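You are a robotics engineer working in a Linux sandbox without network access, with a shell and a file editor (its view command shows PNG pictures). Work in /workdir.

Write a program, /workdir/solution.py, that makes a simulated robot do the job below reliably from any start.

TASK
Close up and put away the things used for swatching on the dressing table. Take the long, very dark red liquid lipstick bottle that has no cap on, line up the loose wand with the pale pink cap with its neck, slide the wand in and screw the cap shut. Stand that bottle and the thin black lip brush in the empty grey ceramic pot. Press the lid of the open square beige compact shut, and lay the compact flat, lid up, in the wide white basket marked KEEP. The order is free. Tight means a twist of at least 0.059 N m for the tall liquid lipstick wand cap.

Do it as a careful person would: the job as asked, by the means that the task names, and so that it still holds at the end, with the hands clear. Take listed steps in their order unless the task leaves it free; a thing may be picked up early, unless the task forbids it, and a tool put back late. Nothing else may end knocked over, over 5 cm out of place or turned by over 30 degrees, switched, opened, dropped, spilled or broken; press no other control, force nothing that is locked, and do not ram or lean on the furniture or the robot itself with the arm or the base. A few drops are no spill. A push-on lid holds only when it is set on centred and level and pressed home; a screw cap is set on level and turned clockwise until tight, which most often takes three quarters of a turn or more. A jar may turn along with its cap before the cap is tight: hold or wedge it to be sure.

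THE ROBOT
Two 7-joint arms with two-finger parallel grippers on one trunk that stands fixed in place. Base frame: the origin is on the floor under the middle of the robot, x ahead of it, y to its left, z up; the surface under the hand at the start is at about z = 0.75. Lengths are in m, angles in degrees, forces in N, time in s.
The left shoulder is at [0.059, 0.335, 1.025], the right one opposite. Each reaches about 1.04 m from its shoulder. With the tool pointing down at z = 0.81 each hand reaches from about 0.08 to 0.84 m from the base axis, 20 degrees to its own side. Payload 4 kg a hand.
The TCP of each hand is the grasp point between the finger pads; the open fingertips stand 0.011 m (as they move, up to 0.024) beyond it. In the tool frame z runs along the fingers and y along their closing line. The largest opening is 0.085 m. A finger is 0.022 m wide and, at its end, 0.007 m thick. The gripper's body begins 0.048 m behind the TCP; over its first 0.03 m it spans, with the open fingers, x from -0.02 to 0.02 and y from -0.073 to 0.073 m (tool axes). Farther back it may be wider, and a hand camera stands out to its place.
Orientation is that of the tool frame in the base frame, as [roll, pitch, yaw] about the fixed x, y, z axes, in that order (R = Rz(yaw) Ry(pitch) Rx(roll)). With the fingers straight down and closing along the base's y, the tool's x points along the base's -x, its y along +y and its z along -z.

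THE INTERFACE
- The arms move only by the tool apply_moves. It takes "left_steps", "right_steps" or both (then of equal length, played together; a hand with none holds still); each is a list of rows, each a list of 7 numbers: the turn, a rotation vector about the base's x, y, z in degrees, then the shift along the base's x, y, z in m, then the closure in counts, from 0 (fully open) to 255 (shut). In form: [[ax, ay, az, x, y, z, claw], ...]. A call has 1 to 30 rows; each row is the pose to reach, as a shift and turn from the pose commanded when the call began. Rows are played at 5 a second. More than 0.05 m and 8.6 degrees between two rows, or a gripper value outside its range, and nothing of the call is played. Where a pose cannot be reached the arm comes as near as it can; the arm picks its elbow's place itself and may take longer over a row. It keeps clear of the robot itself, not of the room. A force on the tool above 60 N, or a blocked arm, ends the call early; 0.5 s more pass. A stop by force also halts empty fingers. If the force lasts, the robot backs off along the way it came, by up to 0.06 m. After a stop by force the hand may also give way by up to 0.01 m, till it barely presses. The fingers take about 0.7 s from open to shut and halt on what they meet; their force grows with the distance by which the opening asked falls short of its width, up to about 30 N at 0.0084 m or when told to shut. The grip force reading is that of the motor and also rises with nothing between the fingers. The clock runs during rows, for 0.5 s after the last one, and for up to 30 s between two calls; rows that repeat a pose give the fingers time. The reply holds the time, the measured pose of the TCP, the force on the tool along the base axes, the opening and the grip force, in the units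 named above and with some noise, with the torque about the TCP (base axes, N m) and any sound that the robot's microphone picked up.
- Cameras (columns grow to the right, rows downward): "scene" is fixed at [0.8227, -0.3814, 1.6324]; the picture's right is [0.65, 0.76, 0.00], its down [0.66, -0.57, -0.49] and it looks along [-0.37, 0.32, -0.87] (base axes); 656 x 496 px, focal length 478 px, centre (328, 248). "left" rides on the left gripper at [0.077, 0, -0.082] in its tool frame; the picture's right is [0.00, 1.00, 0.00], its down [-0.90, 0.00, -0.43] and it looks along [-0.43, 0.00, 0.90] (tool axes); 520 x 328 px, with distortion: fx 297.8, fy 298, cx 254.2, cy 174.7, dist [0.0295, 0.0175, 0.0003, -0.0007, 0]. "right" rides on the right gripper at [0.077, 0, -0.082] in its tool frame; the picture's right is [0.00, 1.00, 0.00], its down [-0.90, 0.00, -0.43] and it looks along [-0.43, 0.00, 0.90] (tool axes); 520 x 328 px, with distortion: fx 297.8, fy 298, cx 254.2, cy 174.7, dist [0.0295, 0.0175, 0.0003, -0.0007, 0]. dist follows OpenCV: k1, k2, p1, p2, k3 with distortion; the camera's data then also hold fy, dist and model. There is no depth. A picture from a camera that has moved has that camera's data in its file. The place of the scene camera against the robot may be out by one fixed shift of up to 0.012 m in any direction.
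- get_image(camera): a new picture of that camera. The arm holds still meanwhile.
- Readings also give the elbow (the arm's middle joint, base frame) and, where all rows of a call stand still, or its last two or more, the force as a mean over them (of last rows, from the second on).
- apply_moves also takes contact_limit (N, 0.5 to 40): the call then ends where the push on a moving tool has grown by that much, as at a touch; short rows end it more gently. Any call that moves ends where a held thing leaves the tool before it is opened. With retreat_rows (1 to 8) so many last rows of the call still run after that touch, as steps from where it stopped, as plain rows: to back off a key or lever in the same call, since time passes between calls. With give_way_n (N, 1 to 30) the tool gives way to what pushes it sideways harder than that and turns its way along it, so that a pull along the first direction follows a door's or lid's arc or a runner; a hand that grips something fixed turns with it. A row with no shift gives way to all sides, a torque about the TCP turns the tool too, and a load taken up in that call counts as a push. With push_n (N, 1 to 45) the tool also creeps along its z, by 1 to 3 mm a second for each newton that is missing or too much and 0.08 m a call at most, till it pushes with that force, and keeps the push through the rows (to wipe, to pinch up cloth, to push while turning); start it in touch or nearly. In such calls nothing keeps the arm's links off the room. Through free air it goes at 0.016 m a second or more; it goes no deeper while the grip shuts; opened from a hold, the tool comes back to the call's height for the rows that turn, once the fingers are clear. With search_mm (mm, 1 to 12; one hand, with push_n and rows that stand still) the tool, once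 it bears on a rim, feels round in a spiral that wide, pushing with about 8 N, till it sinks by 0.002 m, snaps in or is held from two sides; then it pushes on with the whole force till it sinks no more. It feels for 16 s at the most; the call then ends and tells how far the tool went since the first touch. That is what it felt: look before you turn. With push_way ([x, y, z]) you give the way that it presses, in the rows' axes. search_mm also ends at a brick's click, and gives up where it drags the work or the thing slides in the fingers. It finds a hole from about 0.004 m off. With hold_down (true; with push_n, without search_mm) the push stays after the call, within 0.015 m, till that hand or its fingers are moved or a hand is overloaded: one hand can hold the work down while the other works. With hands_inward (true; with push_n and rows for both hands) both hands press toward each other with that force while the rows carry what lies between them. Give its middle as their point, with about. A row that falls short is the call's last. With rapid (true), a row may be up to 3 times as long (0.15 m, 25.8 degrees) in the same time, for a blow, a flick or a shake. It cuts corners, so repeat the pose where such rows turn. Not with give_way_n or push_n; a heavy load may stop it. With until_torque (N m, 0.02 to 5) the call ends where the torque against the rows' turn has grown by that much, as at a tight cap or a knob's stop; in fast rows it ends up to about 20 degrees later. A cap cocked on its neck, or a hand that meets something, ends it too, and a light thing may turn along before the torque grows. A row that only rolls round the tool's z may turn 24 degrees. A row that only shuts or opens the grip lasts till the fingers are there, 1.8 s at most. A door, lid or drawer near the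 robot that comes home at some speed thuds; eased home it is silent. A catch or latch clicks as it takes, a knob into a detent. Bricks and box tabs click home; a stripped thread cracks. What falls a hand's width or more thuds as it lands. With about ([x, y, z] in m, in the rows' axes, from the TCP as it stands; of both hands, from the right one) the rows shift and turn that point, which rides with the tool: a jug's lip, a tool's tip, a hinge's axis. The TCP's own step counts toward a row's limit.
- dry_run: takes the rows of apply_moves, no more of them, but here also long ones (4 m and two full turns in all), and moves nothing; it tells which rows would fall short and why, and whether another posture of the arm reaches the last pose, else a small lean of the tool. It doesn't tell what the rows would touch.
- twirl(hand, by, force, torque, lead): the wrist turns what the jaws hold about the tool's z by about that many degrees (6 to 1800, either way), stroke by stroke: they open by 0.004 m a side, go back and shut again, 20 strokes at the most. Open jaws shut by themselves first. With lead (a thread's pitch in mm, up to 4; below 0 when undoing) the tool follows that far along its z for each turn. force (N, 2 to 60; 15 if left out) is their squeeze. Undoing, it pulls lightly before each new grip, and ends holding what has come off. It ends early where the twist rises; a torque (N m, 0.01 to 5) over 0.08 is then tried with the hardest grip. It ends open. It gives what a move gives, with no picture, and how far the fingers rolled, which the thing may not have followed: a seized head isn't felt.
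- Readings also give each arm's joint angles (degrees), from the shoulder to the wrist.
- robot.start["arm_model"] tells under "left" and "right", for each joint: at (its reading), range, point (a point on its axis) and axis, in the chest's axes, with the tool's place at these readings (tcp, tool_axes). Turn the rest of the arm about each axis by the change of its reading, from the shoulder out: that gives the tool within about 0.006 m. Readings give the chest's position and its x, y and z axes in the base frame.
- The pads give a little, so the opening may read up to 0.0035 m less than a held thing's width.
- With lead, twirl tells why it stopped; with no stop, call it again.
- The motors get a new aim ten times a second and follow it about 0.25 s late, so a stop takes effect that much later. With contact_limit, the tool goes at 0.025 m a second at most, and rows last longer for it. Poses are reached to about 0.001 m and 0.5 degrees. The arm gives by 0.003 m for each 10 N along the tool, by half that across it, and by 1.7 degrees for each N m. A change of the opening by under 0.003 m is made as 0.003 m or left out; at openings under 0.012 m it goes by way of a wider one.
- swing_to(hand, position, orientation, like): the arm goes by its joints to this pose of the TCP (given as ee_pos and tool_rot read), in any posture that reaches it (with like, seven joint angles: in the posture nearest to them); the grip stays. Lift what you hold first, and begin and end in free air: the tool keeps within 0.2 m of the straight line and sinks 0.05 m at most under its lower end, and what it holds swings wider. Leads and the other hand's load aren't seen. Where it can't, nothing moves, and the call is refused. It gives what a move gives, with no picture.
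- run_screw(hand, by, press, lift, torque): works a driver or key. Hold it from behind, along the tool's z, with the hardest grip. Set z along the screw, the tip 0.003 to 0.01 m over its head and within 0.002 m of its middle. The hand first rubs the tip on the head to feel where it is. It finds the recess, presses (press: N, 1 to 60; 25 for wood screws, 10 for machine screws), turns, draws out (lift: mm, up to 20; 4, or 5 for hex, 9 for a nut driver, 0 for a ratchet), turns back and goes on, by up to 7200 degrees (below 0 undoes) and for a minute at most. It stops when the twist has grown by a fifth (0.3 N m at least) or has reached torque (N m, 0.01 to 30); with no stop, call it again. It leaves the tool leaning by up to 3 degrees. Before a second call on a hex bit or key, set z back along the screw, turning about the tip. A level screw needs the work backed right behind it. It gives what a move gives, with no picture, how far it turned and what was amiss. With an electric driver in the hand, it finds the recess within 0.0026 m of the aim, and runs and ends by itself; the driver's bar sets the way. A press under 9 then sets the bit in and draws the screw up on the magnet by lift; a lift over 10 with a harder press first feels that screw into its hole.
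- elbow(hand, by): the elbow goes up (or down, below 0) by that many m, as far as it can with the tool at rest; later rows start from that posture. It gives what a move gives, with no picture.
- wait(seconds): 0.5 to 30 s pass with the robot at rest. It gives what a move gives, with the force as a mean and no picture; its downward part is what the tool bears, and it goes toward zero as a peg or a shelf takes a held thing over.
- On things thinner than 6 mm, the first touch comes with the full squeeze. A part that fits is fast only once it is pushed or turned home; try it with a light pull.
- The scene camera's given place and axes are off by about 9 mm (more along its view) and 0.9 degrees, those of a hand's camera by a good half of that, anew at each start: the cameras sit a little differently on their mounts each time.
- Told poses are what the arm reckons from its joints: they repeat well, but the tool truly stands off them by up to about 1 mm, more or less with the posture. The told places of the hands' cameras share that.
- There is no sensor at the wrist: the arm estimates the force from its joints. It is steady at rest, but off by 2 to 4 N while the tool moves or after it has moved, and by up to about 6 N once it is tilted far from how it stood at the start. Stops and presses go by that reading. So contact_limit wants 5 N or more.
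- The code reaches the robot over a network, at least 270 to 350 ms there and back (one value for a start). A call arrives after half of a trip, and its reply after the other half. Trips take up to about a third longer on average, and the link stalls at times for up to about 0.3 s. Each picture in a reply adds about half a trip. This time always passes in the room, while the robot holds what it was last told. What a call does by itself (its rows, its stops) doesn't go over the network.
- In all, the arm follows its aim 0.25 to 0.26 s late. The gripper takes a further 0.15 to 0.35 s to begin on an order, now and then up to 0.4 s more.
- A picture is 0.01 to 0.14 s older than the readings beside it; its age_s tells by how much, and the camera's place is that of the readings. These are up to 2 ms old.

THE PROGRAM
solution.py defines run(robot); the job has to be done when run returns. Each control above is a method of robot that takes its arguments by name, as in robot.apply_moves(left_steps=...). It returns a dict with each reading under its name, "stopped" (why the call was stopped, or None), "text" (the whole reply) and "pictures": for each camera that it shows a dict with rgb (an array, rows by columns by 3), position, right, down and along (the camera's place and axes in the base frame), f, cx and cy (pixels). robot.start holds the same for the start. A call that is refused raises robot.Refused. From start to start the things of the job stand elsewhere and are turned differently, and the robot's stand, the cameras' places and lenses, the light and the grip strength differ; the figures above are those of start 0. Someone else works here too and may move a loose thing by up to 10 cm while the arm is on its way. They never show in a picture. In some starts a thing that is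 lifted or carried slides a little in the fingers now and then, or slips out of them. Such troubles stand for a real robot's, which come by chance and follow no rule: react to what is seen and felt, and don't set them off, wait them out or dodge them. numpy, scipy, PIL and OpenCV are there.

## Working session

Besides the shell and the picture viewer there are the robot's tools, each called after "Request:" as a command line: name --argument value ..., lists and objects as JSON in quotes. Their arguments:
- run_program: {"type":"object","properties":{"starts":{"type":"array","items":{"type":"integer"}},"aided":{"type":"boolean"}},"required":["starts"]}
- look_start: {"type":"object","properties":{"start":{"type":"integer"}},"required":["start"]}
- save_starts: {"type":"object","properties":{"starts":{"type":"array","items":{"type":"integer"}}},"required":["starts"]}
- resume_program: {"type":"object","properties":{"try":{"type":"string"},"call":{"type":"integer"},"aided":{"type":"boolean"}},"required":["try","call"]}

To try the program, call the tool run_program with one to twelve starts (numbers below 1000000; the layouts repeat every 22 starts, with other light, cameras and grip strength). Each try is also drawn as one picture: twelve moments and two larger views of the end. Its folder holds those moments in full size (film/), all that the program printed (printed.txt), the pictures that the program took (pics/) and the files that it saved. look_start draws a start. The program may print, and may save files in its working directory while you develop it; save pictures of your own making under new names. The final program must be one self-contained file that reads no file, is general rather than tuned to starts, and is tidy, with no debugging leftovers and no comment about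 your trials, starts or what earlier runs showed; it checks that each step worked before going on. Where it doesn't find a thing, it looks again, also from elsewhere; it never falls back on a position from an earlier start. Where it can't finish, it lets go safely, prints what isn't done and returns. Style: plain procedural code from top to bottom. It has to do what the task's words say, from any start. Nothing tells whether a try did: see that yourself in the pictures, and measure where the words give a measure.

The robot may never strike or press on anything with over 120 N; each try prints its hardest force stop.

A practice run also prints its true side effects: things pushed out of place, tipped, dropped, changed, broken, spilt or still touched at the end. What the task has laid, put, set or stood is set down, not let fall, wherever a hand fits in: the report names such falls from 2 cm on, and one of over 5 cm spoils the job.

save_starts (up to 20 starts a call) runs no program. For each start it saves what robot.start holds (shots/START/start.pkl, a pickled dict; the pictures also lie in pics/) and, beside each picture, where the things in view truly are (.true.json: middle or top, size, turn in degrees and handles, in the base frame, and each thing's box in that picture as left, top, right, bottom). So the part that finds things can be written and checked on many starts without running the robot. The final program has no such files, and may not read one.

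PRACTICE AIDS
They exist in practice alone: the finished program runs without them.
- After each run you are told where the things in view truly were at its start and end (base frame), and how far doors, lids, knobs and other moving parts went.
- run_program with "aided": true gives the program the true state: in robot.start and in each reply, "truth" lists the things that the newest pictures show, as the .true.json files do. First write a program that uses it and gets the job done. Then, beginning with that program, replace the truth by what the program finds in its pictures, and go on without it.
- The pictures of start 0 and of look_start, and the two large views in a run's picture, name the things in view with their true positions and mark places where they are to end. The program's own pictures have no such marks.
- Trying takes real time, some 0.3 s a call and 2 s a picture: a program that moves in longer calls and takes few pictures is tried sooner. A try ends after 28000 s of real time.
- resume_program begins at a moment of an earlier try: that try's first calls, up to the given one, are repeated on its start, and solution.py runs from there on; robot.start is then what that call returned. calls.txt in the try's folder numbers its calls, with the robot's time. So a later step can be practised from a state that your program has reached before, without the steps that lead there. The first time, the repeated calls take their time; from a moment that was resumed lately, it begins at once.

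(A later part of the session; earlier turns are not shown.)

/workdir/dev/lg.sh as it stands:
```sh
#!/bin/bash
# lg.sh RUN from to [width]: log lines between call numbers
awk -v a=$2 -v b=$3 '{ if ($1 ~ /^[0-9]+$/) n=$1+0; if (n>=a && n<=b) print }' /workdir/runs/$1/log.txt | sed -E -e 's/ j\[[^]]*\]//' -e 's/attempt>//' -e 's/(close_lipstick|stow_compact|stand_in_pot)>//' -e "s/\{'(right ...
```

Request:
run_program --starts '[110,112,124,132,114,115,128,131]' --aided true

```text
start 110: the program ran to its end; ended at 593 s after 262 calls; force stops 0; side effects: none; picture: runs/019_start110/film.png
truly, at the start (base frame, m): lip brush middle [0.403, -0.23, 0.753], turned -90.0 degrees; brush pot top [0.732, -0.295, 0.754], turned 94.0 degrees; tall liquid lipstick middle [0.434, 0.1, 0.758], turned -90.0 degrees; blush compact lid middle [0.584, 0.016, 0.793], turned to 80.0 degrees (shut 0.0, open 135.0); blush compact middle [0.553, 0.01, 0.754], turned -78.0 degrees; keep basket top [0.698, 0.1, 0.752], turned -90.0 degrees; tall liquid lipstick wand cap middle [0.485, 0.24, 0.758], turned -90.0 degrees; keep basket middle [0.698, 0.1, 0.778], turned -90.0 degrees; round liquid lipstick wand cap middle [0.66, 0.382, 0.758], turned -139.0 degrees; round liquid lipstick middle [0.646, 0.399, 0.758], turned -139.0 degrees; brush pot middle [0.732, -0.295, 0.792], turned 94.0 degrees; cooler door middle [0.787, -0.365, 0.88], turned to 0.0 degrees (shut 0.0, open 115.0); lipstick carton flap middle [0.659, 0.498, 0.832], turned to -0.0 degrees (shut 0.0, open 170.0); lipstick carton flap middle [0.686, 0.5, 0.832], turned to -0.0 degrees (shut 0.0, open 170.0); swatch tile middle [0.785, 0.293, 0.753], turned 0.0 degrees; lipstick carton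 middle [0.659, 0.498, 0.792], turned -86.0 degrees
truly, at the end (base frame, m): lip brush middle [0.711, -0.282, 0.827], turned 57.0 degrees; brush pot top [0.732, -0.295, 0.754], turned 94.0 degrees; tall liquid lipstick middle [0.727, -0.288, 0.8], turned 154.0 degrees; blush compact lid middle [0.677, 0.142, 0.764], turned to -0.0 degrees (shut 0.0, open 135.0); blush compact middle [0.677, 0.142, 0.757], turned -90.0 degrees; keep basket top [0.699, 0.099, 0.752], turned -90.0 degrees; lipstick carton flap middle [0.659, 0.498, 0.832], turned to -0.0 degrees (shut 0.0, open 170.0); round liquid lipstick middle [0.646, 0.399, 0.758], turned -139.0 degrees; clear-topped lipstick cap middle [0.65, 0.52, 0.803], turned -86.0 degrees; lipstick carton flap middle [0.686, 0.5, 0.832], turned to -0.0 degrees (shut 0.0, open 170.0); lipstick carton middle [0.659, 0.498, 0.792], turned -86.0 degrees; clear-topped lipstick cap middle [0.649, 0.539, 0.803], turned -86.0 degrees; clear-topped lipstick cap middle [0.646, 0.561, 0.803], turned -86.0 degrees; round liquid lipstick wand cap middle [0.66, 0.382, 0.758], turned -139.0 degrees; clear-topped lipstick cap middle [0.67, 0.541, 0.803], turned -90.0 degrees; tall liquid lipstick wand cap middle [0.727, -0.288, 0.813], turned -21.0 degrees
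truly, parts that move: blush compact lid turns from 0 (shut) to 135 (open) degrees: 80 at the start, -0 to 80 on the way, -0 at the end; cooler door turns from 0 (shut) to 115 (open) degrees: 0 at the start, 0 to 0 on the way, 0 at the end; lipstick carton flap turns from 0 (shut) to 170 (open) degrees: -0 at the start, -0 to -0 on the way, -0 at the end; lipstick carton flap turns from 0 (shut) to 170 (open) degrees: -0 at the start, -0 to -0 on the way, -0 at the end; parcel scale tare button slides from 0 (shut) to 2 (open) mm: -0 at the start, -0 to -0 on the way, -0 at the end; lipstick carton flap turns from 0 (shut) to 170 (open) degrees: -0 at the start, -0 to -0 on the way, -0 at the end
Done.

start 112: the program ran to its end; ended at 495 s after 221 calls; force stops 0; side effects: none; picture: runs/019_start112/film.png
truly, at the start (base frame, m): lip brush middle [0.453, -0.23, 0.753], turned -90.0 degrees; brush pot top [0.77, -0.283, 0.754], turned -164.0 degrees; tall liquid lipstick middle [0.484, 0.1, 0.758], turned -90.0 degrees; blush compact lid middle [0.565, -0.023, 0.793], turned to 80.0 degrees (shut 0.0, open 135.0); blush compact middle [0.566, -0.054, 0.754], turned 2.0 degrees; keep basket top [0.748, 0.1, 0.752], turned -90.0 degrees; tall liquid lipstick wand cap middle [0.535, 0.24, 0.758], turned -90.0 degrees; keep basket middle [0.748, 0.1, 0.778], turned -90.0 degrees; brush pot middle [0.77, -0.283, 0.792], turned -164.0 degrees; cooler door middle [0.837, -0.365, 0.88], turned to 0.0 degrees (shut 0.0, open 115.0)
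truly, at the end (base frame, m): lip brush middle [0.777, -0.295, 0.818], turned 55.0 degrees; brush pot top [0.769, -0.282, 0.754], turned -165.0 degrees; tall liquid lipstick middle [0.764, -0.271, 0.8], turned 44.0 degrees; blush compact lid middle [0.768, 0.143, 0.764], turned to -0.0 degrees (shut 0.0, open 135.0); blush compact middle [0.768, 0.143, 0.757], turned 0.0 degrees; keep basket top [0.749, 0.1, 0.752], turned -90.0 degrees; round liquid lipstick middle [0.696, 0.399, 0.758], turned -139.0 degrees; lipstick carton middle [0.709, 0.498, 0.792], turned -86.0 degrees; round liquid lipstick wand cap middle [0.71, 0.382, 0.758], turned -139.0 degrees; tall liquid lipstick wand cap middle [0.764, -0.271, 0.813], turned -81.0 degrees; brush pot middle [0.769, -0.282, 0.792], turned -165.0 degrees; lip stain basket middle [0.715, 0.6, 0.778], turned -86.0 degrees; cooler door middle [0.837, -0.365, 0.88], turned to -0.0 degrees (shut 0.0, open 115.0)
truly, parts that move: blush compact lid turns from 0 (shut) to 135 (open) degrees: 80 at the start, -0 to 80 on the way, -0 at the end; cooler door turns from 0 (shut) to 115 (open) degrees: 0 at the start, 0 to 0 on the way, -0 at the end; lipstick carton flap turns from 0 (shut) to 170 (open) degrees: -0 at the start, -0 to -0 on the way, -0 at the end; lipstick carton flap turns from 0 (shut) to 170 (open) degrees: -0 at the start, -0 to -0 on the way, -0 at the end; parcel scale tare button slides from 0 (shut) to 2 (open) mm: -0 at the start, -0 to -0 on the way, -0 at the end
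Done.

start 124: the program ran to its end; ended at 493 s after 220 calls; force stops 0; side effects: none; picture: runs/019_start124/film.png
truly, at the start (base frame, m): lip brush middle [0.403, -0.28, 0.753], turned -90.0 degrees; brush pot top [0.702, -0.358, 0.754], turned -115.0 degrees; tall liquid lipstick middle [0.434, 0.05, 0.758], turned -90.0 degrees; blush compact lid middle [0.469, -0.178, 0.793], turned to 80.0 degrees (shut 0.0, open 135.0); blush compact middle [0.497, -0.192, 0.754], turned 63.0 degrees; keep basket top [0.698, 0.05, 0.752], turned -90.0 degrees; keep basket middle [0.698, 0.05, 0.778], turned -90.0 degrees; tall liquid lipstick wand cap middle [0.485, 0.19, 0.758], turned -90.0 degrees; brush pot middle [0.702, -0.358, 0.792], turned -115.0 degrees; cooler door middle [0.787, -0.415, 0.88], turned to 0.0 degrees (shut 0.0, open 115.0); round liquid lipstick wand cap middle [0.66, 0.332, 0.758], turned -139.0 degrees; parcel scale tare button middle [0.829, -0.13, 0.769], slid to -0.0 (shut 0.0, open 0.002); swatch tile middle [0.785, 0.243, 0.753], turned 0.0 degrees
truly, at the end (base frame, m): lip brush middle [0.684, -0.354, 0.819], turned 89.0 degrees; tall liquid lipstick middle [0.694, -0.348, 0.8], turned 69.0 degrees; blush compact lid middle [0.714, 0.068, 0.764], turned to -0.0 degrees (shut 0.0, open 135.0); blush compact middle [0.714, 0.068, 0.757], turned 90.0 degrees; keep basket top [0.699, 0.05, 0.752], turned -90.0 degrees; lipstick carton flap middle [0.659, 0.448, 0.832], turned to -0.0 degrees (shut 0.0, open 170.0); tall liquid lipstick wand cap middle [0.694, -0.348, 0.813], turned -32.0 degrees; lipstick carton flap middle [0.686, 0.45, 0.832], turned to -0.0 degrees (shut 0.0, open 170.0);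 clear-topped lipstick cap middle [0.646, 0.511, 0.803], turned -86.0 degrees; lipstick carton middle [0.659, 0.448, 0.792], turned -86.0 degrees; round liquid lipstick middle [0.646, 0.349, 0.758], turned -139.0 degrees; clear-topped lipstick cap middle [0.67, 0.491, 0.803], turned -90.0 degrees; lipstick carton middle [0.686, 0.45, 0.792], turned -86.0 degrees; clear-topped lipstick cap middle [0.691, 0.475, 0.803], turned -86.0 degrees; clear-topped lipstick cap middle [0.69, 0.494, 0.803], turned -86.0 degrees; brush pot middle [0.7, -0.355, 0.792], turned -117.0 degrees
truly, parts that move: blush compact lid turns from 0 (shut) to 135 (open) degrees: 80 at the start, -0 to 80 on the way, -0 at the end; cooler door turns from 0 (shut) to 115 (open) degrees: 0 at the start, 0 to 0 on the way, 0 at the end; parcel scale tare button slides from 0 (shut) to 2 (open) mm: -0 at the start, -0 to -0 on the way, -0 at the end; lipstick carton flap turns from 0 (shut) to 170 (open) degrees: -0 at the start, -0 to -0 on the way, -0 at the end; lipstick carton flap turns from 0 (shut) to 170 (open) degrees: -0 at the start, -0 to -0 on the way, -0 at the end; lipstick carton flap turns from 0 (shut) to 170 (open) degrees: -0 at the start, -0 to -0 on the way, -0 at the end
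Done.

start 132: the program ran to its end; ended at 493 s after 220 calls; force stops 0; side effects: none; picture: runs/019_start132/film.png
truly, at the start (base frame, m): lip brush middle [0.403, -0.23, 0.753], turned -90.0 degrees; brush pot top [0.732, -0.295, 0.754], turned 94.0 degrees; tall liquid lipstick middle [0.434, 0.1, 0.758], turned -90.0 degrees; blush compact lid middle [0.584, 0.016, 0.793], turned to 80.0 degrees (shut 0.0, open 135.0); blush compact middle [0.553, 0.01, 0.754], turned -78.0 degrees; keep basket top [0.698, 0.1, 0.752], turned -90.0 degrees; tall liquid lipstick wand cap middle [0.485, 0.24, 0.758], turned -90.0 degrees; round liquid lipstick wand cap middle [0.66, 0.382, 0.758], turned -139.0 degrees; round liquid lipstick middle [0.646, 0.399, 0.758], turned -139.0 degrees; lipstick carton flap middle [0.659, 0.498, 0.832], turned to -0.0 degrees (shut 0.0, open 170.0); lipstick carton flap middle [0.686, 0.5, 0.832], turned to -0.0 degrees (shut 0.0, open 170.0); lipstick carton middle [0.659, 0.498, 0.792], turned -86.0 degrees; clear-topped lipstick cap middle [0.65, 0.52, 0.803], turned -86.0 degrees; lipstick twist barrel middle [0.65, 0.52, 0.8], turned to -0.0 degrees (shut 0.0, open 360.0); lipstick carton middle [0.686, 0.5, 0.792], turned -86.0 degrees; keep basket middle [0.698, 0.1, 0.778], turned -90.0 degrees
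truly, at the end (base frame, m): lip brush middle [0.716, -0.295, 0.818], turned 46.0 degrees; brush pot top [0.731, -0.294, 0.754], turned 93.0 degrees; tall liquid lipstick middle [0.726, -0.284, 0.8], turned 66.0 degrees; blush compact lid middle [0.676, 0.142, 0.764], turned to -0.0 degrees (shut 0.0, open 135.0); blush compact middle [0.676, 0.142, 0.757], turned -90.0 degrees; keep basket top [0.7, 0.099, 0.752], turned -90.0 degrees; lipstick carton flap middle [0.659, 0.498, 0.832], turned to -0.0 degrees (shut 0.0, open 170.0); round liquid lipstick middle [0.646, 0.399, 0.758], turned -139.0 degrees; clear-topped lipstick cap middle [0.65, 0.52, 0.803], turned -86.0 degrees; lipstick carton flap middle [0.686, 0.5, 0.832], turned to -0.0 degrees (shut 0.0, open 170.0); lipstick carton middle [0.659, 0.498, 0.792], turned -86.0 degrees; clear-topped lipstick cap middle [0.649, 0.539, 0.803], turned -86.0 degrees; clear-topped lipstick cap middle [0.646, 0.561, 0.803], turned -86.0 degrees; round liquid lipstick wand cap middle [0.66, 0.382, 0.758], turned -139.0 degrees; clear-topped lipstick cap middle [0.67, 0.541, 0.803], turned -90.0 degrees; tall liquid lipstick wand cap middle [0.726, -0.284, 0.813], turned -17.0 degrees
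truly, parts that move: blush compact lid turns from 0 (shut) to 135 (open) degrees: 80 at the start, -0 to 80 on the way, -0 at the end; lipstick carton flap turns from 0 (shut) to 170 (open) degrees: -0 at the start, -0 to -0 on the way, -0 at the end; lipstick carton flap turns from 0 (shut) to 170 (open) degrees: -0 at the start, -0 to -0 on the way, -0 at the end; lipstick twist barrel turns from 0 (shut) to 360 (open) degrees: -0 at the start, -0 to -0 on the way, -0 at the end; lipstick twist barrel turns from 0 (shut) to 360 (open) degrees: -0 at the start, -0 to -0 on the way, -0 at the end; lipstick twist barrel turns from 0 (shut) to 360 (open) degrees: -0 at the start, -0 to -0 on the way, -0 at the end; cooler door turns from 0 (shut) to 115 (open) degrees: 0 at the start, 0 to 0 on the way, 0 at the end; parcel scale tare button slides from 0 (shut) to 2 (open) mm: -0 at the start, -0 to -0 on the way, -0 at the end
Done.

start 114: the program ran to its end; ended at 596 s after 298 calls; force stops 0; side effects: liquid/cap on the floor; picture: runs/019_start114/film.png
truly, at the start (base frame, m): lip brush middle [0.453, -0.18, 0.753], turned -90.0 degrees; brush pot top [0.798, -0.109, 0.754], turned 162.0 degrees; tall liquid lipstick middle [0.484, 0.15, 0.758], turned -90.0 degrees; blush compact lid middle [0.507, -0.034, 0.793], turned to 80.0 degrees (shut 0.0, open 135.0); blush compact middle [0.502, -0.065, 0.754], turned -9.0 degrees; keep basket top [0.695, 0.093, 0.752], turned -98.0 degrees; tall liquid lipstick wand cap middle [0.535, 0.29, 0.758], turned -90.0 degrees; keep basket middle [0.695, 0.093, 0.778], turned -98.0 degrees; cooler door middle [0.837, -0.315, 0.88], turned to 0.0 degrees (shut 0.0, open 115.0); brush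 pot middle [0.798, -0.109, 0.792], turned 162.0 degrees; round liquid lipstick wand cap middle [0.71, 0.432, 0.758], turned -139.0 degrees; round liquid lipstick middle [0.695, 0.449, 0.758], turned -139.0 degrees; right unit top drawer middle [0.655, -0.24, 0.612], slid to 0.0 (shut 0.0, open 0.4); swatch tile middle [0.835, 0.343, 0.753], turned 0.0 degrees
truly, at the end (base frame, m): lip brush middle [0.786, -0.103, 0.817], turned 69.0 degrees; brush pot top [0.798, -0.109, 0.754], turned 162.0 degrees; tall liquid lipstick middle [0.544, -0.118, 0.758], turned 60.0 degrees; blush compact lid middle [0.698, 0.127, 0.764], turned to -0.0 degrees (shut 0.0, open 135.0); blush compact middle [0.698, 0.127, 0.757], turned 93.0 degrees; keep basket top [0.723, 0.087, 0.752], turned -87.0 degrees; round liquid lipstick middle [0.695, 0.449, 0.758], turned -139.0 degrees; round liquid lipstick wand cap middle [0.71, 0.432, 0.758], turned -139.0 degrees; cooler door middle [0.837, -0.315, 0.88], turned to 0.0 degrees (shut 0.0, open 115.0)
truly, parts that move: blush compact lid turns from 0 (shut) to 135 (open) degrees: 80 at the start, -0 to 80 on the way, -0 at the end; cooler door turns from 0 (shut) to 115 (open) degrees: 0 at the start, 0 to 0 on the way, 0 at the end; right unit top drawer slides from 0 (shut) to 400 (open) mm: 0 at the start, 0 to 0 on the way, 0 at the end; parcel scale tare button slides from 0 (shut) to 2 (open) mm: -0 at the start, -0 to -0 on the way, -0 at the end; lipstick carton flap turns from 0 (shut) to 170 (open) degrees: -0 at the start, -0 to -0 on the way, -0 at the end; lipstick carton flap turns from 0 (shut) to 170 (open) degrees: -0 at the start, -0 to -0 on the way, -0 at the end; lipstick carton flap turns from 0 (shut)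 to 170 (open) degrees: -0 at the start, -0 to -0 on the way, -0 at the end
Not done: screw the lipstick shut; stand the lipstick in the pot.

start 115: the program ran to its end; ended at 471 s after 205 calls; force stops 0; side effects: none; picture: runs/019_start115/film.png
truly, at the start (base frame, m): lip brush middle [0.453, -0.28, 0.753], turned -90.0 degrees; brush pot top [0.788, -0.206, 0.754], turned -114.0 degrees; tall liquid lipstick middle [0.484, 0.05, 0.758], turned -90.0 degrees; blush compact lid middle [0.579, -0.229, 0.793], turned to 80.0 degrees (shut 0.0, open 135.0); blush compact middle [0.595, -0.202, 0.754], turned 149.0 degrees; keep basket top [0.695, -0.024, 0.752], turned -12.0 degrees; tall liquid lipstick wand cap middle [0.535, 0.19, 0.758], turned -90.0 degrees; keep basket middle [0.695, -0.024, 0.778], turned -12.0 degrees; brush pot middle [0.788, -0.206, 0.792], turned -114.0 degrees; cooler door middle [0.837, -0.415, 0.88], turned to 0.0 degrees (shut 0.0, open 115.0)
truly, at the end (base frame, m): lip brush middle [0.771, -0.192, 0.821], turned 84.0 degrees; brush pot top [0.786, -0.204, 0.754], turned -116.0 degrees; tall liquid lipstick middle [0.782, -0.195, 0.8], turned 80.0 degrees; blush compact lid middle [0.693, -0.025, 0.764], turned to -0.0 degrees (shut 0.0, open 135.0); blush compact middle [0.693, -0.025, 0.757], turned 78.0 degrees; keep basket top [0.695, -0.024, 0.752], turned -12.0 degrees; lipstick carton flap middle [0.709, 0.448, 0.832], turned to -0.0 degrees (shut 0.0, open 170.0); clear-topped lipstick cap middle [0.7, 0.47, 0.803], turned -86.0 degrees; clear-topped lipstick cap middle [0.699, 0.489, 0.803], turned -86.0 degrees; lipstick carton middle [0.709, 0.448, 0.792], turned -86.0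 degrees; lipstick carton flap middle [0.736, 0.45, 0.832], turned to -0.0 degrees (shut 0.0, open 170.0); give away basket middle [0.53, 0.65, 0.778], turned -90.0 degrees; lipstick carton middle [0.736, 0.45, 0.792], turned -86.0 degrees; round liquid lipstick wand cap middle [0.71, 0.332, 0.758], turned -139.0 degrees; lip stain basket middle [0.715, 0.55, 0.778], turned -86.0 degrees; square lip stain wand cap middle [0.737, 0.59, 0.8], turned -174.0 degrees
truly, parts that move: blush compact lid turns from 0 (shut) to 135 (open) degrees: 80 at the start, -0 to 80 on the way, -0 at the end; cooler door turns from 0 (shut) to 115 (open) degrees: 0 at the start, 0 to 0 on the way, 0 at the end; lipstick carton flap turns from 0 (shut) to 170 (open) degrees: -0 at the start, -0 to -0 on the way, -0 at the end; lipstick twist barrel turns from 0 (shut) to 360 (open) degrees: -0 at the start, -0 to -0 on the way, -0 at the end; lipstick twist barrel turns from 0 (shut) to 360 (open) degrees: -0 at the start, -0 to -0 on the way, -0 at the end; lipstick carton flap turns from 0 (shut) to 170 (open) degrees: -0 at the start, -0 to -0 on the way, -0 at the end; make-up remover spray trigger turns from 0 (shut) to 20 (open) degrees: -0 at the start, -0 to -0 on the way, -0 at the end; parcel scale tare button slides from 0 (shut) to 2 (open) mm: -0 at the start, -0 to -0 on the way, -0 at the end
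Done.

start 128: the program ran to its end; ended at 500 s after 218 calls; force stops 0; side effects: none; picture: runs/019_start128/film.png
truly, at the start (base frame, m): lip brush middle [0.453, -0.18, 0.753], turned -90.0 degrees; brush pot top [0.745, -0.066, 0.754], turned -172.0 degrees; tall liquid lipstick middle [0.484, 0.15, 0.758], turned -90.0 degrees; blush compact lid middle [0.621, -0.139, 0.793], turned to 80.0 degrees (shut 0.0, open 135.0); blush compact middle [0.649, -0.124, 0.754], turned 118.0 degrees; keep basket top [0.738, 0.139, 0.752], turned 82.0 degrees; tall liquid lipstick wand cap middle [0.535, 0.29, 0.758], turned -90.0 degrees; keep basket middle [0.738, 0.139, 0.778], turned 82.0 degrees; brush pot middle [0.745, -0.066, 0.792], turned -172.0 degrees; cooler door middle [0.837, -0.315, 0.88], turned to 0.0 degrees (shut 0.0, open 115.0); round liquid lipstick wand cap middle [0.71, 0.432, 0.758], turned -139.0 degrees; round liquid lipstick middle [0.696, 0.449, 0.758], turned -139.0 degrees
truly, at the end (base frame, m): lip brush middle [0.722, -0.071, 0.826], turned 86.0 degrees; brush pot top [0.745, -0.066, 0.754], turned -172.0 degrees; tall liquid lipstick middle [0.737, -0.053, 0.8], turned 74.0 degrees; blush compact lid middle [0.756, 0.138, 0.764], turned to -0.0 degrees (shut 0.0, open 135.0); blush compact middle [0.756, 0.138, 0.757], turned 172.0 degrees; keep basket top [0.739, 0.139, 0.752], turned 82.0 degrees; round liquid lipstick middle [0.696, 0.449, 0.758], turned -139.0 degrees; round liquid lipstick wand cap middle [0.71, 0.432, 0.758], turned -139.0 degrees; cooler door middle [0.837, -0.315, 0.88], turned to 0.0 degrees (shut 0.0, open 115.0)
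truly, parts that move: blush compact lid turns from 0 (shut) to 135 (open) degrees: 80 at the start, -0 to 80 on the way, -0 at the end; cooler door turns from 0 (shut) to 115 (open) degrees: 0 at the start, 0 to 0 on the way, 0 at the end; parcel scale tare button slides from 0 (shut) to 2 (open) mm: -0 at the start, -0 to -0 on the way, -0 at the end; make-up remover spray trigger turns from 0 (shut) to 20 (open) degrees: -0 at the start, -0 to -0 on the way, -0 at the end
Done.

start 131: the program ran to its end; ended at 492 s after 219 calls; force stops 0; side effects: none; picture: runs/019_start131/film.png
truly, at the start (base frame, m): lip brush middle [0.453, -0.23, 0.753], turned -90.0 degrees; brush pot top [0.786, -0.14, 0.754], turned 155.0 degrees; tall liquid lipstick middle [0.484, 0.1, 0.758], turned -90.0 degrees; blush compact lid middle [0.575, -0.167, 0.793], turned to 80.0 degrees (shut 0.0, open 135.0); blush compact middle [0.544, -0.169, 0.754], turned -86.0 degrees; keep basket top [0.696, 0.066, 0.752], turned 105.0 degrees; tall liquid lipstick wand cap middle [0.535, 0.24, 0.758], turned -90.0 degrees; keep basket middle [0.696, 0.066, 0.778], turned 105.0 degrees; cooler door middle [0.837, -0.365, 0.88], turned to 0.0 degrees (shut 0.0, open 115.0); brush pot middle [0.786, -0.14, 0.792], turned 155.0 degrees; round liquid lipstick wand cap middle [0.71, 0.382, 0.758], turned -139.0 degrees; round liquid lipstick middle [0.696, 0.399, 0.758], turned -139.0 degrees; swatch tile middle [0.835, 0.293, 0.753], turned 0.0 degrees
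truly, at the end (base frame, m): lip brush middle [0.798, -0.141, 0.817], turned 33.0 degrees; brush pot top [0.785, -0.139, 0.754], turned 154.0 degrees; tall liquid lipstick middle [0.784, -0.128, 0.8], turned 79.0 degrees; blush compact lid middle [0.697, 0.069, 0.764], turned to -0.0 degrees (shut 0.0, open 135.0); blush compact middle [0.697, 0.069, 0.757], turned -76.0 degrees; keep basket top [0.696, 0.066, 0.752], turned 105.0 degrees; round liquid lipstick middle [0.696, 0.399, 0.758], turned -139.0 degrees; round liquid lipstick wand cap middle [0.71, 0.382, 0.758], turned -139.0 degrees; cooler door middle [0.837, -0.365, 0.88], turned to 0.0 degrees (shut 0.0, open 115.0)
truly, parts that move: blush compact lid turns from 0 (shut) to 135 (open) degrees: 80 at the start, -0 to 80 on the way, -0 at the end; cooler door turns from 0 (shut) to 115 (open) degrees: 0 at the start, 0 to 0 on the way, 0 at the end; parcel scale tare button slides from 0 (shut) to 2 (open) mm: -0 at the start, -0 to -0 on the way, -0 at the end
Done.
```

```bash
cd /workdir/dev; python3 sum.py '019*' | cut -c1-600; ./lg.sh 019_start114 30 125 190 | grep -v "park>\|LOC>travel"
```

```text
019_start110 t593 Done. | hw.93/3 hb.86/3 hw.99/1 hb.92/0 hcb.99/2 focb.94/4 out.03 in0.96 fob.99/6 out.03 in0.90 in0.84 turned 524.0 
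     ! 84:take 84:close_lipstick 130:STOP(the held thing left the t) 130:screw_cap 130:close_lipstick 214:conf(pot 0.88) 
019_start112 t495 Done. | hw.86/2 hb.98/5 hw.91/0 hb.99/0 hcb.98/1 focb.96/4 out.03 in0.95 fob.97/4 out.03 in0.82 in0.97 in0.90 turned 524.0 
     ! 76:near(bottle 0.69) 
019_start114 t596 Not done: screw the lipstick shut; stand the lipstick in the pot. | fob.99/6 out.03 in0.97 turned 0.0 
     ! 95:STOP(the held thing left the t) 95:line_up 95:insert_wand 95:close_lipstick 101:lay 104:lay 121:conf(wand 0.52) 137:lay_ready 137:close_lipstick 155:lay_ready 155:close_lipstick 174:lay_ready 174:close_lipstick 192:lay_ready 192:close_lipstick 212:lay_ready 212:close_lipstick 230:lay_ready 230:close_lipstick 249:lay_ready 249:close_lipstick 
019_start115 t471 Done. | hw.88/3 hb.79/3 hw.96/0 hb.82/0 hcb.98/2 focb.98/2 out.03 in0.97 fob.98/4 out.03 in0.99 in0.96 turned 524.0 
     !  
019_start124 t493 Done. | hw.93/2 hb.92/4 hw.99/1 hb.96/0 hcb.98/1 focb.96/4 out.03 in0.95 fob.00/5 out.03 in0.96 in0.97 turned 524.0 
     ! 157:near(pot 0.70) 
019_start128 t499 Done. | hw.90/2 hb.90/5 hw.80/4 hb.95/0 hcb.95/2 focb.00/3 out.03 in0.95 fob.00/4 out.03 in1.00 in0.94 turned 524.0 
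     !  
019_start131 t492 Done. | hw.91/1 hb.87/2 hw.99/1 hb.91/0 hcb.99/1 focb.96/4 out.03 in0.98 fob.99/2 out.03 in1.00 in0.99 turned 524.0 
     !  
019_start132 t493 Done. | hw.91/3 hb.92/4 hw.97/0 hb.96/0 hcb.97/2 focb.97/2 out.03 in0.99 fob.00/4 out.03 in0.99 in0.99 turned 524.0 
     !  
 30 PIC left LOC 
 = best_of (.,(basket)) -> (.9350,([.6939,.0936,.75],[-.1368,-.9906,.0]),basket) 
 = compact_plan () -> (left,0,([.5045,-.0642,.75],[-.1625,-.9867,.0]),([.6796,.1359,.752],[.9906,-.1368,.0])) 
 31 t75 l take>travel p[.5042,-.0642,.8799] F[1.0,.2,.9] w.0853/.1 
 32 t76 l take>travel p[.5051,-.0642,.8228] F[1.1,.3,1.8] w.0853/.0 
 33 PIC left take 
 = fit_near (.,compact,([.5045,-.0642,.75],[-.1625,-.9867,.0])) -> (.9959,([.503,-.0655,.75],[-.1662,-.9861,.0]))
 = still_there (.,compact) -> True 
 34 t79 l take p[.5031,-.0647,.7912] F[1.2,.0,.7] w.0853/.1 
 35 t80 l take>feel p[.5026,-.066,.7706] F[.4,-.5,2.2] w.0853/.0 
 36 t83 l take>feel p[.5031,-.0663,.762] F[-.2,.1,3.6] w.0824/.9 STOP:F8 
 = feel (.,left,[.503,-.0655,.7617],.) -> .0003 
 37 t84 l take p[.5028,-.0648,.767] F[.9,-.2,-1.0] w.0824/.0 
 38 t86 l take>set_fingers p[.5027,-.065,.767] F[1.0,-.3,-.4] w.068/35.7 
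 = take (.,left,compact,(0,1,0)) -> True 
 39 t88 l lay>travel>rise p[.503,-.0646,.8434] F[.4,.5,-1.0] w.068/36.4 cmp((.503,-.065,.831),-9.0,0)
 40 t92 l lay>travel p[.6791,.1352,.8426] F[.9,-.5,-.4] w.068/36.8 cmp((.68,.136,.83),82.0,0)
 41 t95 l lay>feel p[.6794,.1366,.778] F[.7,.1,.2] w.068/37.3 cmp((.68,.137,.765),83.0,0)
 42 t97 l lay>feel p[.6798,.1355,.7696] F[.5,-.6,2.2] w.068/37.1 STOP:F8 cmp((.68,.136,.757),82.0,0) bas((.696,.093,.778),-98.0,0)
 = feel (.,left,[.6791,.136,.769],.) -> .0006 
 43 t98 l lay p[.6786,.1359,.7703] F[.7,-.4,.3] w.068/36.5 cmp((.679,.136,.758),82.0,0)
 44 t100 l lay>release>set_fingers p[.6787,.1358,.7704] F[.8,-.4,.7] w.0788/.1 cmp((.679,.136,.757),82.0,0)
 45 t101 l lay p[.679,.1357,.8307] F[.1,.9,-.6] w.0788/.0 
 = lay (.,left,([.6796,.1359,.752],[.9906,-.1368,.0])) -> True 
 46 t103 l seen_in_basket>look_down>travel>rise p[.6792,.1365,.8798] F[.7,-.9,-1.4] w.085/.1 
 47 t105 l seen_in_basket>look_down>travel p[.6585,.0931,1.0626] F[.5,.2,-.3] w.085/.2 
 48 PIC left seen_in_basket>look_down 
 = stow_compact (.) -> True 
 51 PIC left LOC 
 = best_of (.,(capped bottle,bottle)) -> (.9899,([.5332,.1499,.7585],[-1.0,-.0087,.0]),bottle) 
 53 PIC left lay_ready>LOC 
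 = best_of (.,(wand)) -> (.9827,([.4898,.2895,.7585],[1.0,-.0037,.0]),wand) 
 54 t116 l lay_ready>take>travel p[.5015,.2882,.8799] F[.7,.3,2.0] w.032/.0 
 55 t118 l lay_ready>take>travel p[.5016,.2901,.8331] F[.8,.2,.0] w.032/.0 
 56 PIC left lay_ready>take 
 = fit_near (.,wand,([.4898,.2895,.7585],[1.0,-.0037,.0])) -> (.9854,([.4895,.2893,.7585],[1.0,-.0037,.0]))
 = still_there (.,wand) -> True 
 57 t120 l lay_ready>take p[.5016,.289,.8035] F[1.0,-.4,1.5] w.032/.1 
 58 t122 l lay_ready>take>feel p[.5017,.2891,.7821] F[1.1,-.8,2.0] w.032/.1 
 59 t125 l lay_ready>take>feel p[.5014,.2891,.7735] F[.9,-1.1,1.3] w.032/.0 STOP:F8 
 = feel (.,left,[.5015,.2892,.7734],.) -> .0001 
 60 t126 l lay_ready>take p[.5014,.2895,.7757] F[1.4,-1.3,.3] w.032/.1 
 61 t127 l lay_ready>take>set_fingers p[.5015,.2894,.7758] F[1.2,-1.1,.1] w.0169/36.6 
 = take (.,left,wand,(.0120,1,0)) -> True 
 = free_place (wand,.) -> ([.5155,.3407,.7585],[.5,-.866,.0]) 
 62 t129 l lay_ready>lay_aside>lay>travel>rise p[.5015,.2898,.7939] F[1.6,.6,-.3] w.0169/.1 wand((.535,.29,.777),-90.0,90)
 63 t131 l lay_ready>lay_aside>lay>travel p[.5214,.3295,.7925] F[-.1,-.1,.5] w.0169/36.9 wand((.538,.301,.775),-150.0,90)
 64 t132 l lay_ready>lay_aside>lay>feel p[.5216,.3303,.7858] F[.8,.5,2.6] w.0169/37.0 wand((.538,.301,.768),-150.0,90)
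 65 t135 l lay_ready>lay_aside>lay>feel p[.521,.3306,.7756] F[.3,.2,2.1] w.0169/36.4 STOP:F7 wand((.538,.302,.759),-150.0,90)
 = feel (.,left,[.5215,.3303,.7758],.) -> -.0002 
 66 t136 l lay_ready>lay_aside>lay p[.521,.3307,.777] F[.9,-1.0,1.0] w.0169/36.8 wand((.538,.302,.76),-150.0,90)
 67 t137 l lay_ready>lay_aside>lay>release>set_fingers p[.5211,.3307,.777] F[.8,-.9,1.1] w.0277/.1 wand((.542,.304,.758),-150.0,90)
 68 t139 l lay_ready>lay_aside>lay p[.5214,.3305,.8367] F[1.1,-.5,-.8] w.0277/.1 wand((.54,.303,.759),-150.0,90)
 = lay (.,left,([.5155,.3407,.7585],[.5,-.866,.0])) -> True 
 = lay_ready (.,wand,left,(.0100,1,40),.1800) -> True 
 71 PIC left lay_ready>LOC 
 = best_of (.,(bottle)) -> (.9846,([.4408,.1499,.7585],[.9998,-.02,.0]),bottle) 
 = lay_ready (.,bottle,right,(.0450,1,0)) -> True 
 73 t150 r take>travel p[.4858,.1499,.8802] F[-.5,.0,2.0] w.0317/.1 
 74 t152 r take>travel p[.4859,.1481,.8334] F[1.6,-1.0,.7] w.0317/.0 
 75 PIC right take 
 = fit_near (.,bottle,([.4408,.1499,.7585],[.9998,-.02,.0])) -> (.9272,([.441,.1509,.7585],[1.0,-.0037,.0]))
 = still_there (.,bottle) -> True 
 76 t154 r take p[.4856,.1506,.8025] F[-.5,1.1,.0] w.0317/.1 
 77 t156 r take>feel p[.4857,.1509,.783] F[-.3,.9,2.5] w.0317/.1 
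 78 t159 r take>feel p[.4864,.1508,.774] F[.3,-.1,2.4] w.0317/.1 STOP:F8 
 = feel (.,right,[.486,.1507,.7734],.) -> .0006 
 79 t160 r take p[.4852,.1507,.7769] F[-.3,-.1,-.5] w.0317/.1 
 80 t161 r take>set_fingers p[.4854,.1505,.7765] F[.3,.5,.3] w.0169/36.9 bot((.484,.15,.759),-91.0,90)
 = take (.,right,bottle,(.0450,1,0)) -> True 
 = work_spot () -> [.549,-.04,.75] 
 81 t163 r travel>rise p[.4857,.1509,.8486] F[1.8,.9,-.7] w.0169/36.4 bot((.484,.151,.831),-91.0,90)
 82 t168 r travel p[.5718,-.042,.8589] F[-2.3,-.8,.5] w.0169/36.8 bot((.594,-.012,.814),32.0,144) cmp((.688,.133,.757),87.0,0) bas((.709,.091,.778),-93.0,0)
 83 t170 r travel p[.5836,-.0776,.8495] F[-2.6,.8,.5] w.0169/36.9 bot((.61,-.041,.813),49.0,130) cmp((.697,.127,.757),92.0,0) bas((.722,.087,.778),-87.0,0)
 84 t171 r travel p[.583,-.0758,.8164] F[-3.2,-.4,6.9] w.0169/36.8 bot((.61,-.039,.781),50.0,128)
 85 t175 l take>travel p[.5156,.3399,.8797] F[-.5,1.3,.2] w.032/.0 bot((.611,-.039,.781),50.0,128)
 86 t176 l take>travel p[.5156,.3391,.8346] F[.8,1.8,1.3] w.032/.1 
 87 PIC left take 
 = fit_near (.,wand,([.515,.341,.7585],[.5,-.866,.0])) -> (.9999,([.5179,.3423,.7585],[.4935,-.8698,.0]))
 = still_there (.,wand) -> True 
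 88 t179 l take p[.5196,.3402,.8052] F[-1.0,1.7,1.3] w.032/.0 
 89 t180 l take>feel p[.519,.341,.7845] F[.6,1.5,.7] w.032/.1 
 90 t183 l take>feel p[.5187,.341,.7749] F[.3,1.4,1.3] w.032/.0 STOP:F8 
 = feel (.,left,[.5188,.3406,.775],.) -> -.0001 
 91 t184 l take p[.5185,.3402,.777] F[1.1,3.0,-.2] w.032/.0 
 92 t186 l take>set_fingers p[.5184,.3402,.777] F[1.2,2.9,.0] w.0169/36.5 
 = take (.,left,wand,(.0100,1,40)) -> True 
 93 t187 l travel>rise p[.518,.3396,.849] F[-.1,2.9,-1.2] w.0169/36.9 wand((.54,.302,.831),-150.0,90)
 94 t192 l travel p[.4512,.0277,.8817] F[-1.2,1.7,-.5] w.0169/36.8 wand((.478,.003,.853),-96.0,70)
 95 t192 r insert_wand>line_up p[.5837,-.0758,.8164] F[-3.3,1.1,1.9] w.0169/36.7 STOP:stopped in row 1 (left hand): the held thing left the tool; wand((.446,.145,.759),-59.0,87)
 = line_up (.,[.549,-.04,.75]) -> False 
 = insert_wand (.,[.549,-.04,.75]) -> False 
 = close_lipstick (.) -> False 
 96 t194 l free_hands>release>set_fingers p[.4509,.0281,.882] F[-.9,1.3,-.5] w.0281/.0 {'right_mean force': [-2.45, .72, 1.16], 'heard': 'thud'}
 = free_place (bottle,.) -> ([.5538,-.123,.7585],[-.866,.5,.0]) 
 98 t198 r free_hands>lay_aside>lay>travel>rise p[.5831,-.0756,.8504] F[-1.5,1.9,-.2] w.0169/36.6 bot((.611,-.039,.815),50.0,128) cmp((.698,.127,.757),93.0,0) bas((.723,.087,.778),-87.0,0)
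 99 t202 r free_hands>lay_aside>lay>travel p[.5153,-.1007,.8505] F[-.2,.1,-.3] w.0169/37.0 bot((.53,-.108,.795),69.0,144)
100 t203 r free_hands>lay_aside>lay>feel p[.5155,-.1004,.8426] F[-.4,.3,.4] w.0169/36.9 STOP:F3 bot((.531,-.109,.789),69.0,141)
101 t205 r free_hands>lay_aside>lay>feel p[.5152,-.1002,.8412] F[-.3,-.7,-.7] w.0169/37.1 STOP:F2 bot((.532,-.11,.788),68.0,139)
 = feel (.,right,[.5154,-.1008,.7765],.) -> .0647 
 = lay (.,right,([.5538,-.123,.7585],[-.866,.5,.0])) -> False 
 = free_place (bottle,.) -> ([.5538,-.123,.7585],[-.866,.5,.0]) 
102 t206 r free_hands>lay_aside>lay>travel p[.516,-.1008,.8068] F[.3,.1,3.5] w.0169/36.6 bot((.542,-.117,.771),64.0,110)
103 t208 r free_hands>lay_aside>lay>feel p[.5157,-.1008,.7978] F[-.7,-.1,.3] w.0169/37.3 STOP:F4 bot((.543,-.117,.768),62.0,101)
104 t209 r free_hands>lay_aside>lay>feel p[.5154,-.1013,.7948] F[.5,1.4,.6] w.0169/37.0 STOP:F3 bot((.543,-.118,.765),62.0,101)
 = feel (.,right,[.5154,-.1008,.7765],.) -> .0183 
 = lay (.,right,([.5538,-.123,.7585],[-.866,.5,.0])) -> False 
 = free_place (bottle,.) -> ([.5538,-.123,.7585],[-.866,.5,.0]) 
105 t211 r free_hands>lay_aside>lay>travel>rise p[.5153,-.102,.8063] F[-1.0,-.5,.4] w.0169/36.8 bot((.543,-.119,.777),62.0,101)
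106 t212 r free_hands>lay_aside>lay>travel p[.5153,-.1003,.8059] F[-.8,.1,1.3] w.0169/36.9 bot((.543,-.117,.776),62.0,101)
107 t214 r free_hands>lay_aside>lay>feel p[.5156,-.1007,.7932] F[-1.1,1.1,1.8] w.0169/36.7 STOP:F5 bot((.544,-.117,.765),61.0,99)
108 t216 r free_hands>lay_aside>lay>feel p[.5156,-.1004,.7883] F[-3.3,.5,5.0] w.0169/36.4 bot((.544,-.117,.762),61.0,96)
109 t218 r free_hands>lay_aside>lay>feel p[.5155,-.1002,.7804] F[-.5,-.2,2.3] w.0169/37.1 STOP:F6 bot((.544,-.117,.758),60.0,90)
110 t219 r free_hands>lay_aside>lay>feel p[.5159,-.1006,.7808] F[-.8,-1.4,4.1] w.0169/36.6 STOP:F4 bot((.544,-.118,.759),60.0,90)
 = feel (.,right,[.5154,-.1008,.7765],.) -> .0043 
111 t220 r free_hands>lay_aside>lay p[.5157,-.1016,.781] F[1.8,-.4,1.5] w.0169/36.8 
112 t222 r free_hands>lay_aside>lay>release>set_fingers p[.5158,-.1016,.7809] F[1.8,-.5,1.3] w.0281/.0 bot((.544,-.118,.758),60.0,90)
113 t223 r free_hands>lay_aside>lay p[.5156,-.101,.8421] F[-.3,-.2,.7] w.0281/.0 
 = lay (.,right,([.5538,-.123,.7585],[-.866,.5,.0])) -> True 
117 PIC right LOC 
 = best_of (.,(capped bottle,bottle)) -> (.9723,([.5056,-.0947,.7585],[.866,-.5,.0]),bottle) 
119 PIC right LOC 
 = best_of (.,(capped bottle,bottle)) -> (.9839,([.5058,-.0951,.7585],[.8679,-.4967,.0]),bottle) 
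121 PIC right lay_ready>LOC 
 = best_of (.,(wand)) -> (.5232,([.3988,-.1684,.7585],[.9934,-.1147,.0]),wand) 
122 t242 r lay_ready>locate>look_down>travel p[.4488,.0016,1.0423] F[-1.0,-.4,1.8] w.0853/.1 
123 PIC right lay_ready>locate>look_down 
 = best_of (.,(wand)) -> (.6445,([.405,-.1704,.7585],[.9957,-.0924,.0]),wand) 
124 t245 r lay_ready>locate>look_down>travel p[.6492,-.0008,1.0423] F[-3.1,-.4,.9] w.0853/.1 
125 PIC right lay_ready>locate>look_down 
 = best_of (.,(wand)) -> (.4227,([.7355,.1607,.7585],[-.9997,.0262,.0]),wand) 
```

```bash
cd /workdir/dev; for s in 124 115; do ./lg.sh 019_start$s 150 230 170 | grep "pot((\|lower_into\|release\|r p\[" | grep -v "lay_ready"; echo; done
```

```text
158 t364 r lower_into_pot p[.6802,-.3411,.9582] F[1.5,.9,-2.2] w.0169/40.1 bot((.696,-.351,.901),71.0,0) wand((.696,-.351,.915),-30.0,0)
159 t370 r lower_into_pot>feel p[.6785,-.341,.8696] F[3.3,2.6,-1.9] w.0169/39.3 bot((.695,-.351,.813),71.0,1) wand((.695,-.351,.826),-30.0,1)
160 t372 r lower_into_pot>feel p[.6799,-.341,.8569] F[2.7,1.3,-1.3] w.0169/40.0 STOP:F9 bot((.696,-.351,.8),71.0,1) wand((.696,-.351,.813),-30.0,1)
161 PIC right lower_into_pot 
 = lower_into_pot (.,capped bottle,[-.866,.5,.0]) -> True 
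162 t374 r release>set_fingers p[.6798,-.3412,.857] F[2.8,.7,-2.0] w.0277/.0 bot((.695,-.349,.8),69.0,1) wand((.695,-.349,.814),-32.0,1) pot((.701,-.356,.793),-117.0,1)
163 t376 r stand_in_pot p[.6322,-.3141,.9015] F[1.5,-.7,-.4] w.0277/.1 bot((.694,-.348,.8),69.0,0) wand((.694,-.348,.813),-32.0,0) pot((.7,-.355,.792),-117.0,0)
204 t456 r lower_into_pot p[.6688,-.3557,.9831] F[2.3,.6,-2.4] w.0068/39.2 brush((.689,-.369,.945),69.0,3)
205 t462 r lower_into_pot>feel p[.6691,-.3556,.8755] F[2.1,-3.0,-1.4] w.0068/39.4 brush((.689,-.369,.837),68.0,2)
206 t464 r lower_into_pot>feel p[.6688,-.3558,.8666] F[.3,-.8,-1.4] w.0068/39.8 STOP:F8 bot((.696,-.347,.8),69.0,2) wand((.696,-.347,.813),-32.0,2) brush((.688,-.369,.828
207 PIC right lower_into_pot 
 = lower_into_pot (.,brush,[-.866,.5,.0]) -> True 
208 t466 r release>set_fingers p[.6688,-.3558,.8666] F[.5,-.7,-2.3] w.018/.1 bot((.697,-.345,.801),69.0,5) wand((.697,-.344,.814),-32.0,5) brush((.69,-.365,.828),68.0,5)

150 t362 r stand_in_pot p[.7149,-.1719,.9028] F[1.7,.7,-.5] w.0275/.2 bot((.781,-.195,.8),80.0,0) wand((.781,-.195,.813),-22.0,0) pot((.786,-.204,.792),-116.0,0)
189 t433 r lower_into_pot p[.7541,-.2069,.9839] F[1.1,.6,-1.8] w.0063/36.2 brush((.776,-.216,.947),79.0,2)
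190 t438 r lower_into_pot>feel p[.7536,-.2069,.8758] F[2.4,-.2,-.7] w.0063/35.6 brush((.776,-.216,.839),80.0,1)
191 t441 r lower_into_pot>feel p[.7539,-.2083,.8646] F[2.6,-.5,-.9] w.0063/36.5 STOP:F9 bot((.781,-.195,.8),80.0,1) wand((.781,-.195,.813),-22.0,1) brush((.776,-.217,.828
192 PIC right lower_into_pot 
 = lower_into_pot (.,brush,[-.9397,.342,.0]) -> True 
193 t444 r release>set_fingers p[.7528,-.2078,.865] F[2.6,-.3,-1.2] w.0181/.0 bot((.782,-.193,.8),80.0,3) wand((.783,-.192,.814),-22.0,3) brush((.776,-.213,.828),80.0,5)
```

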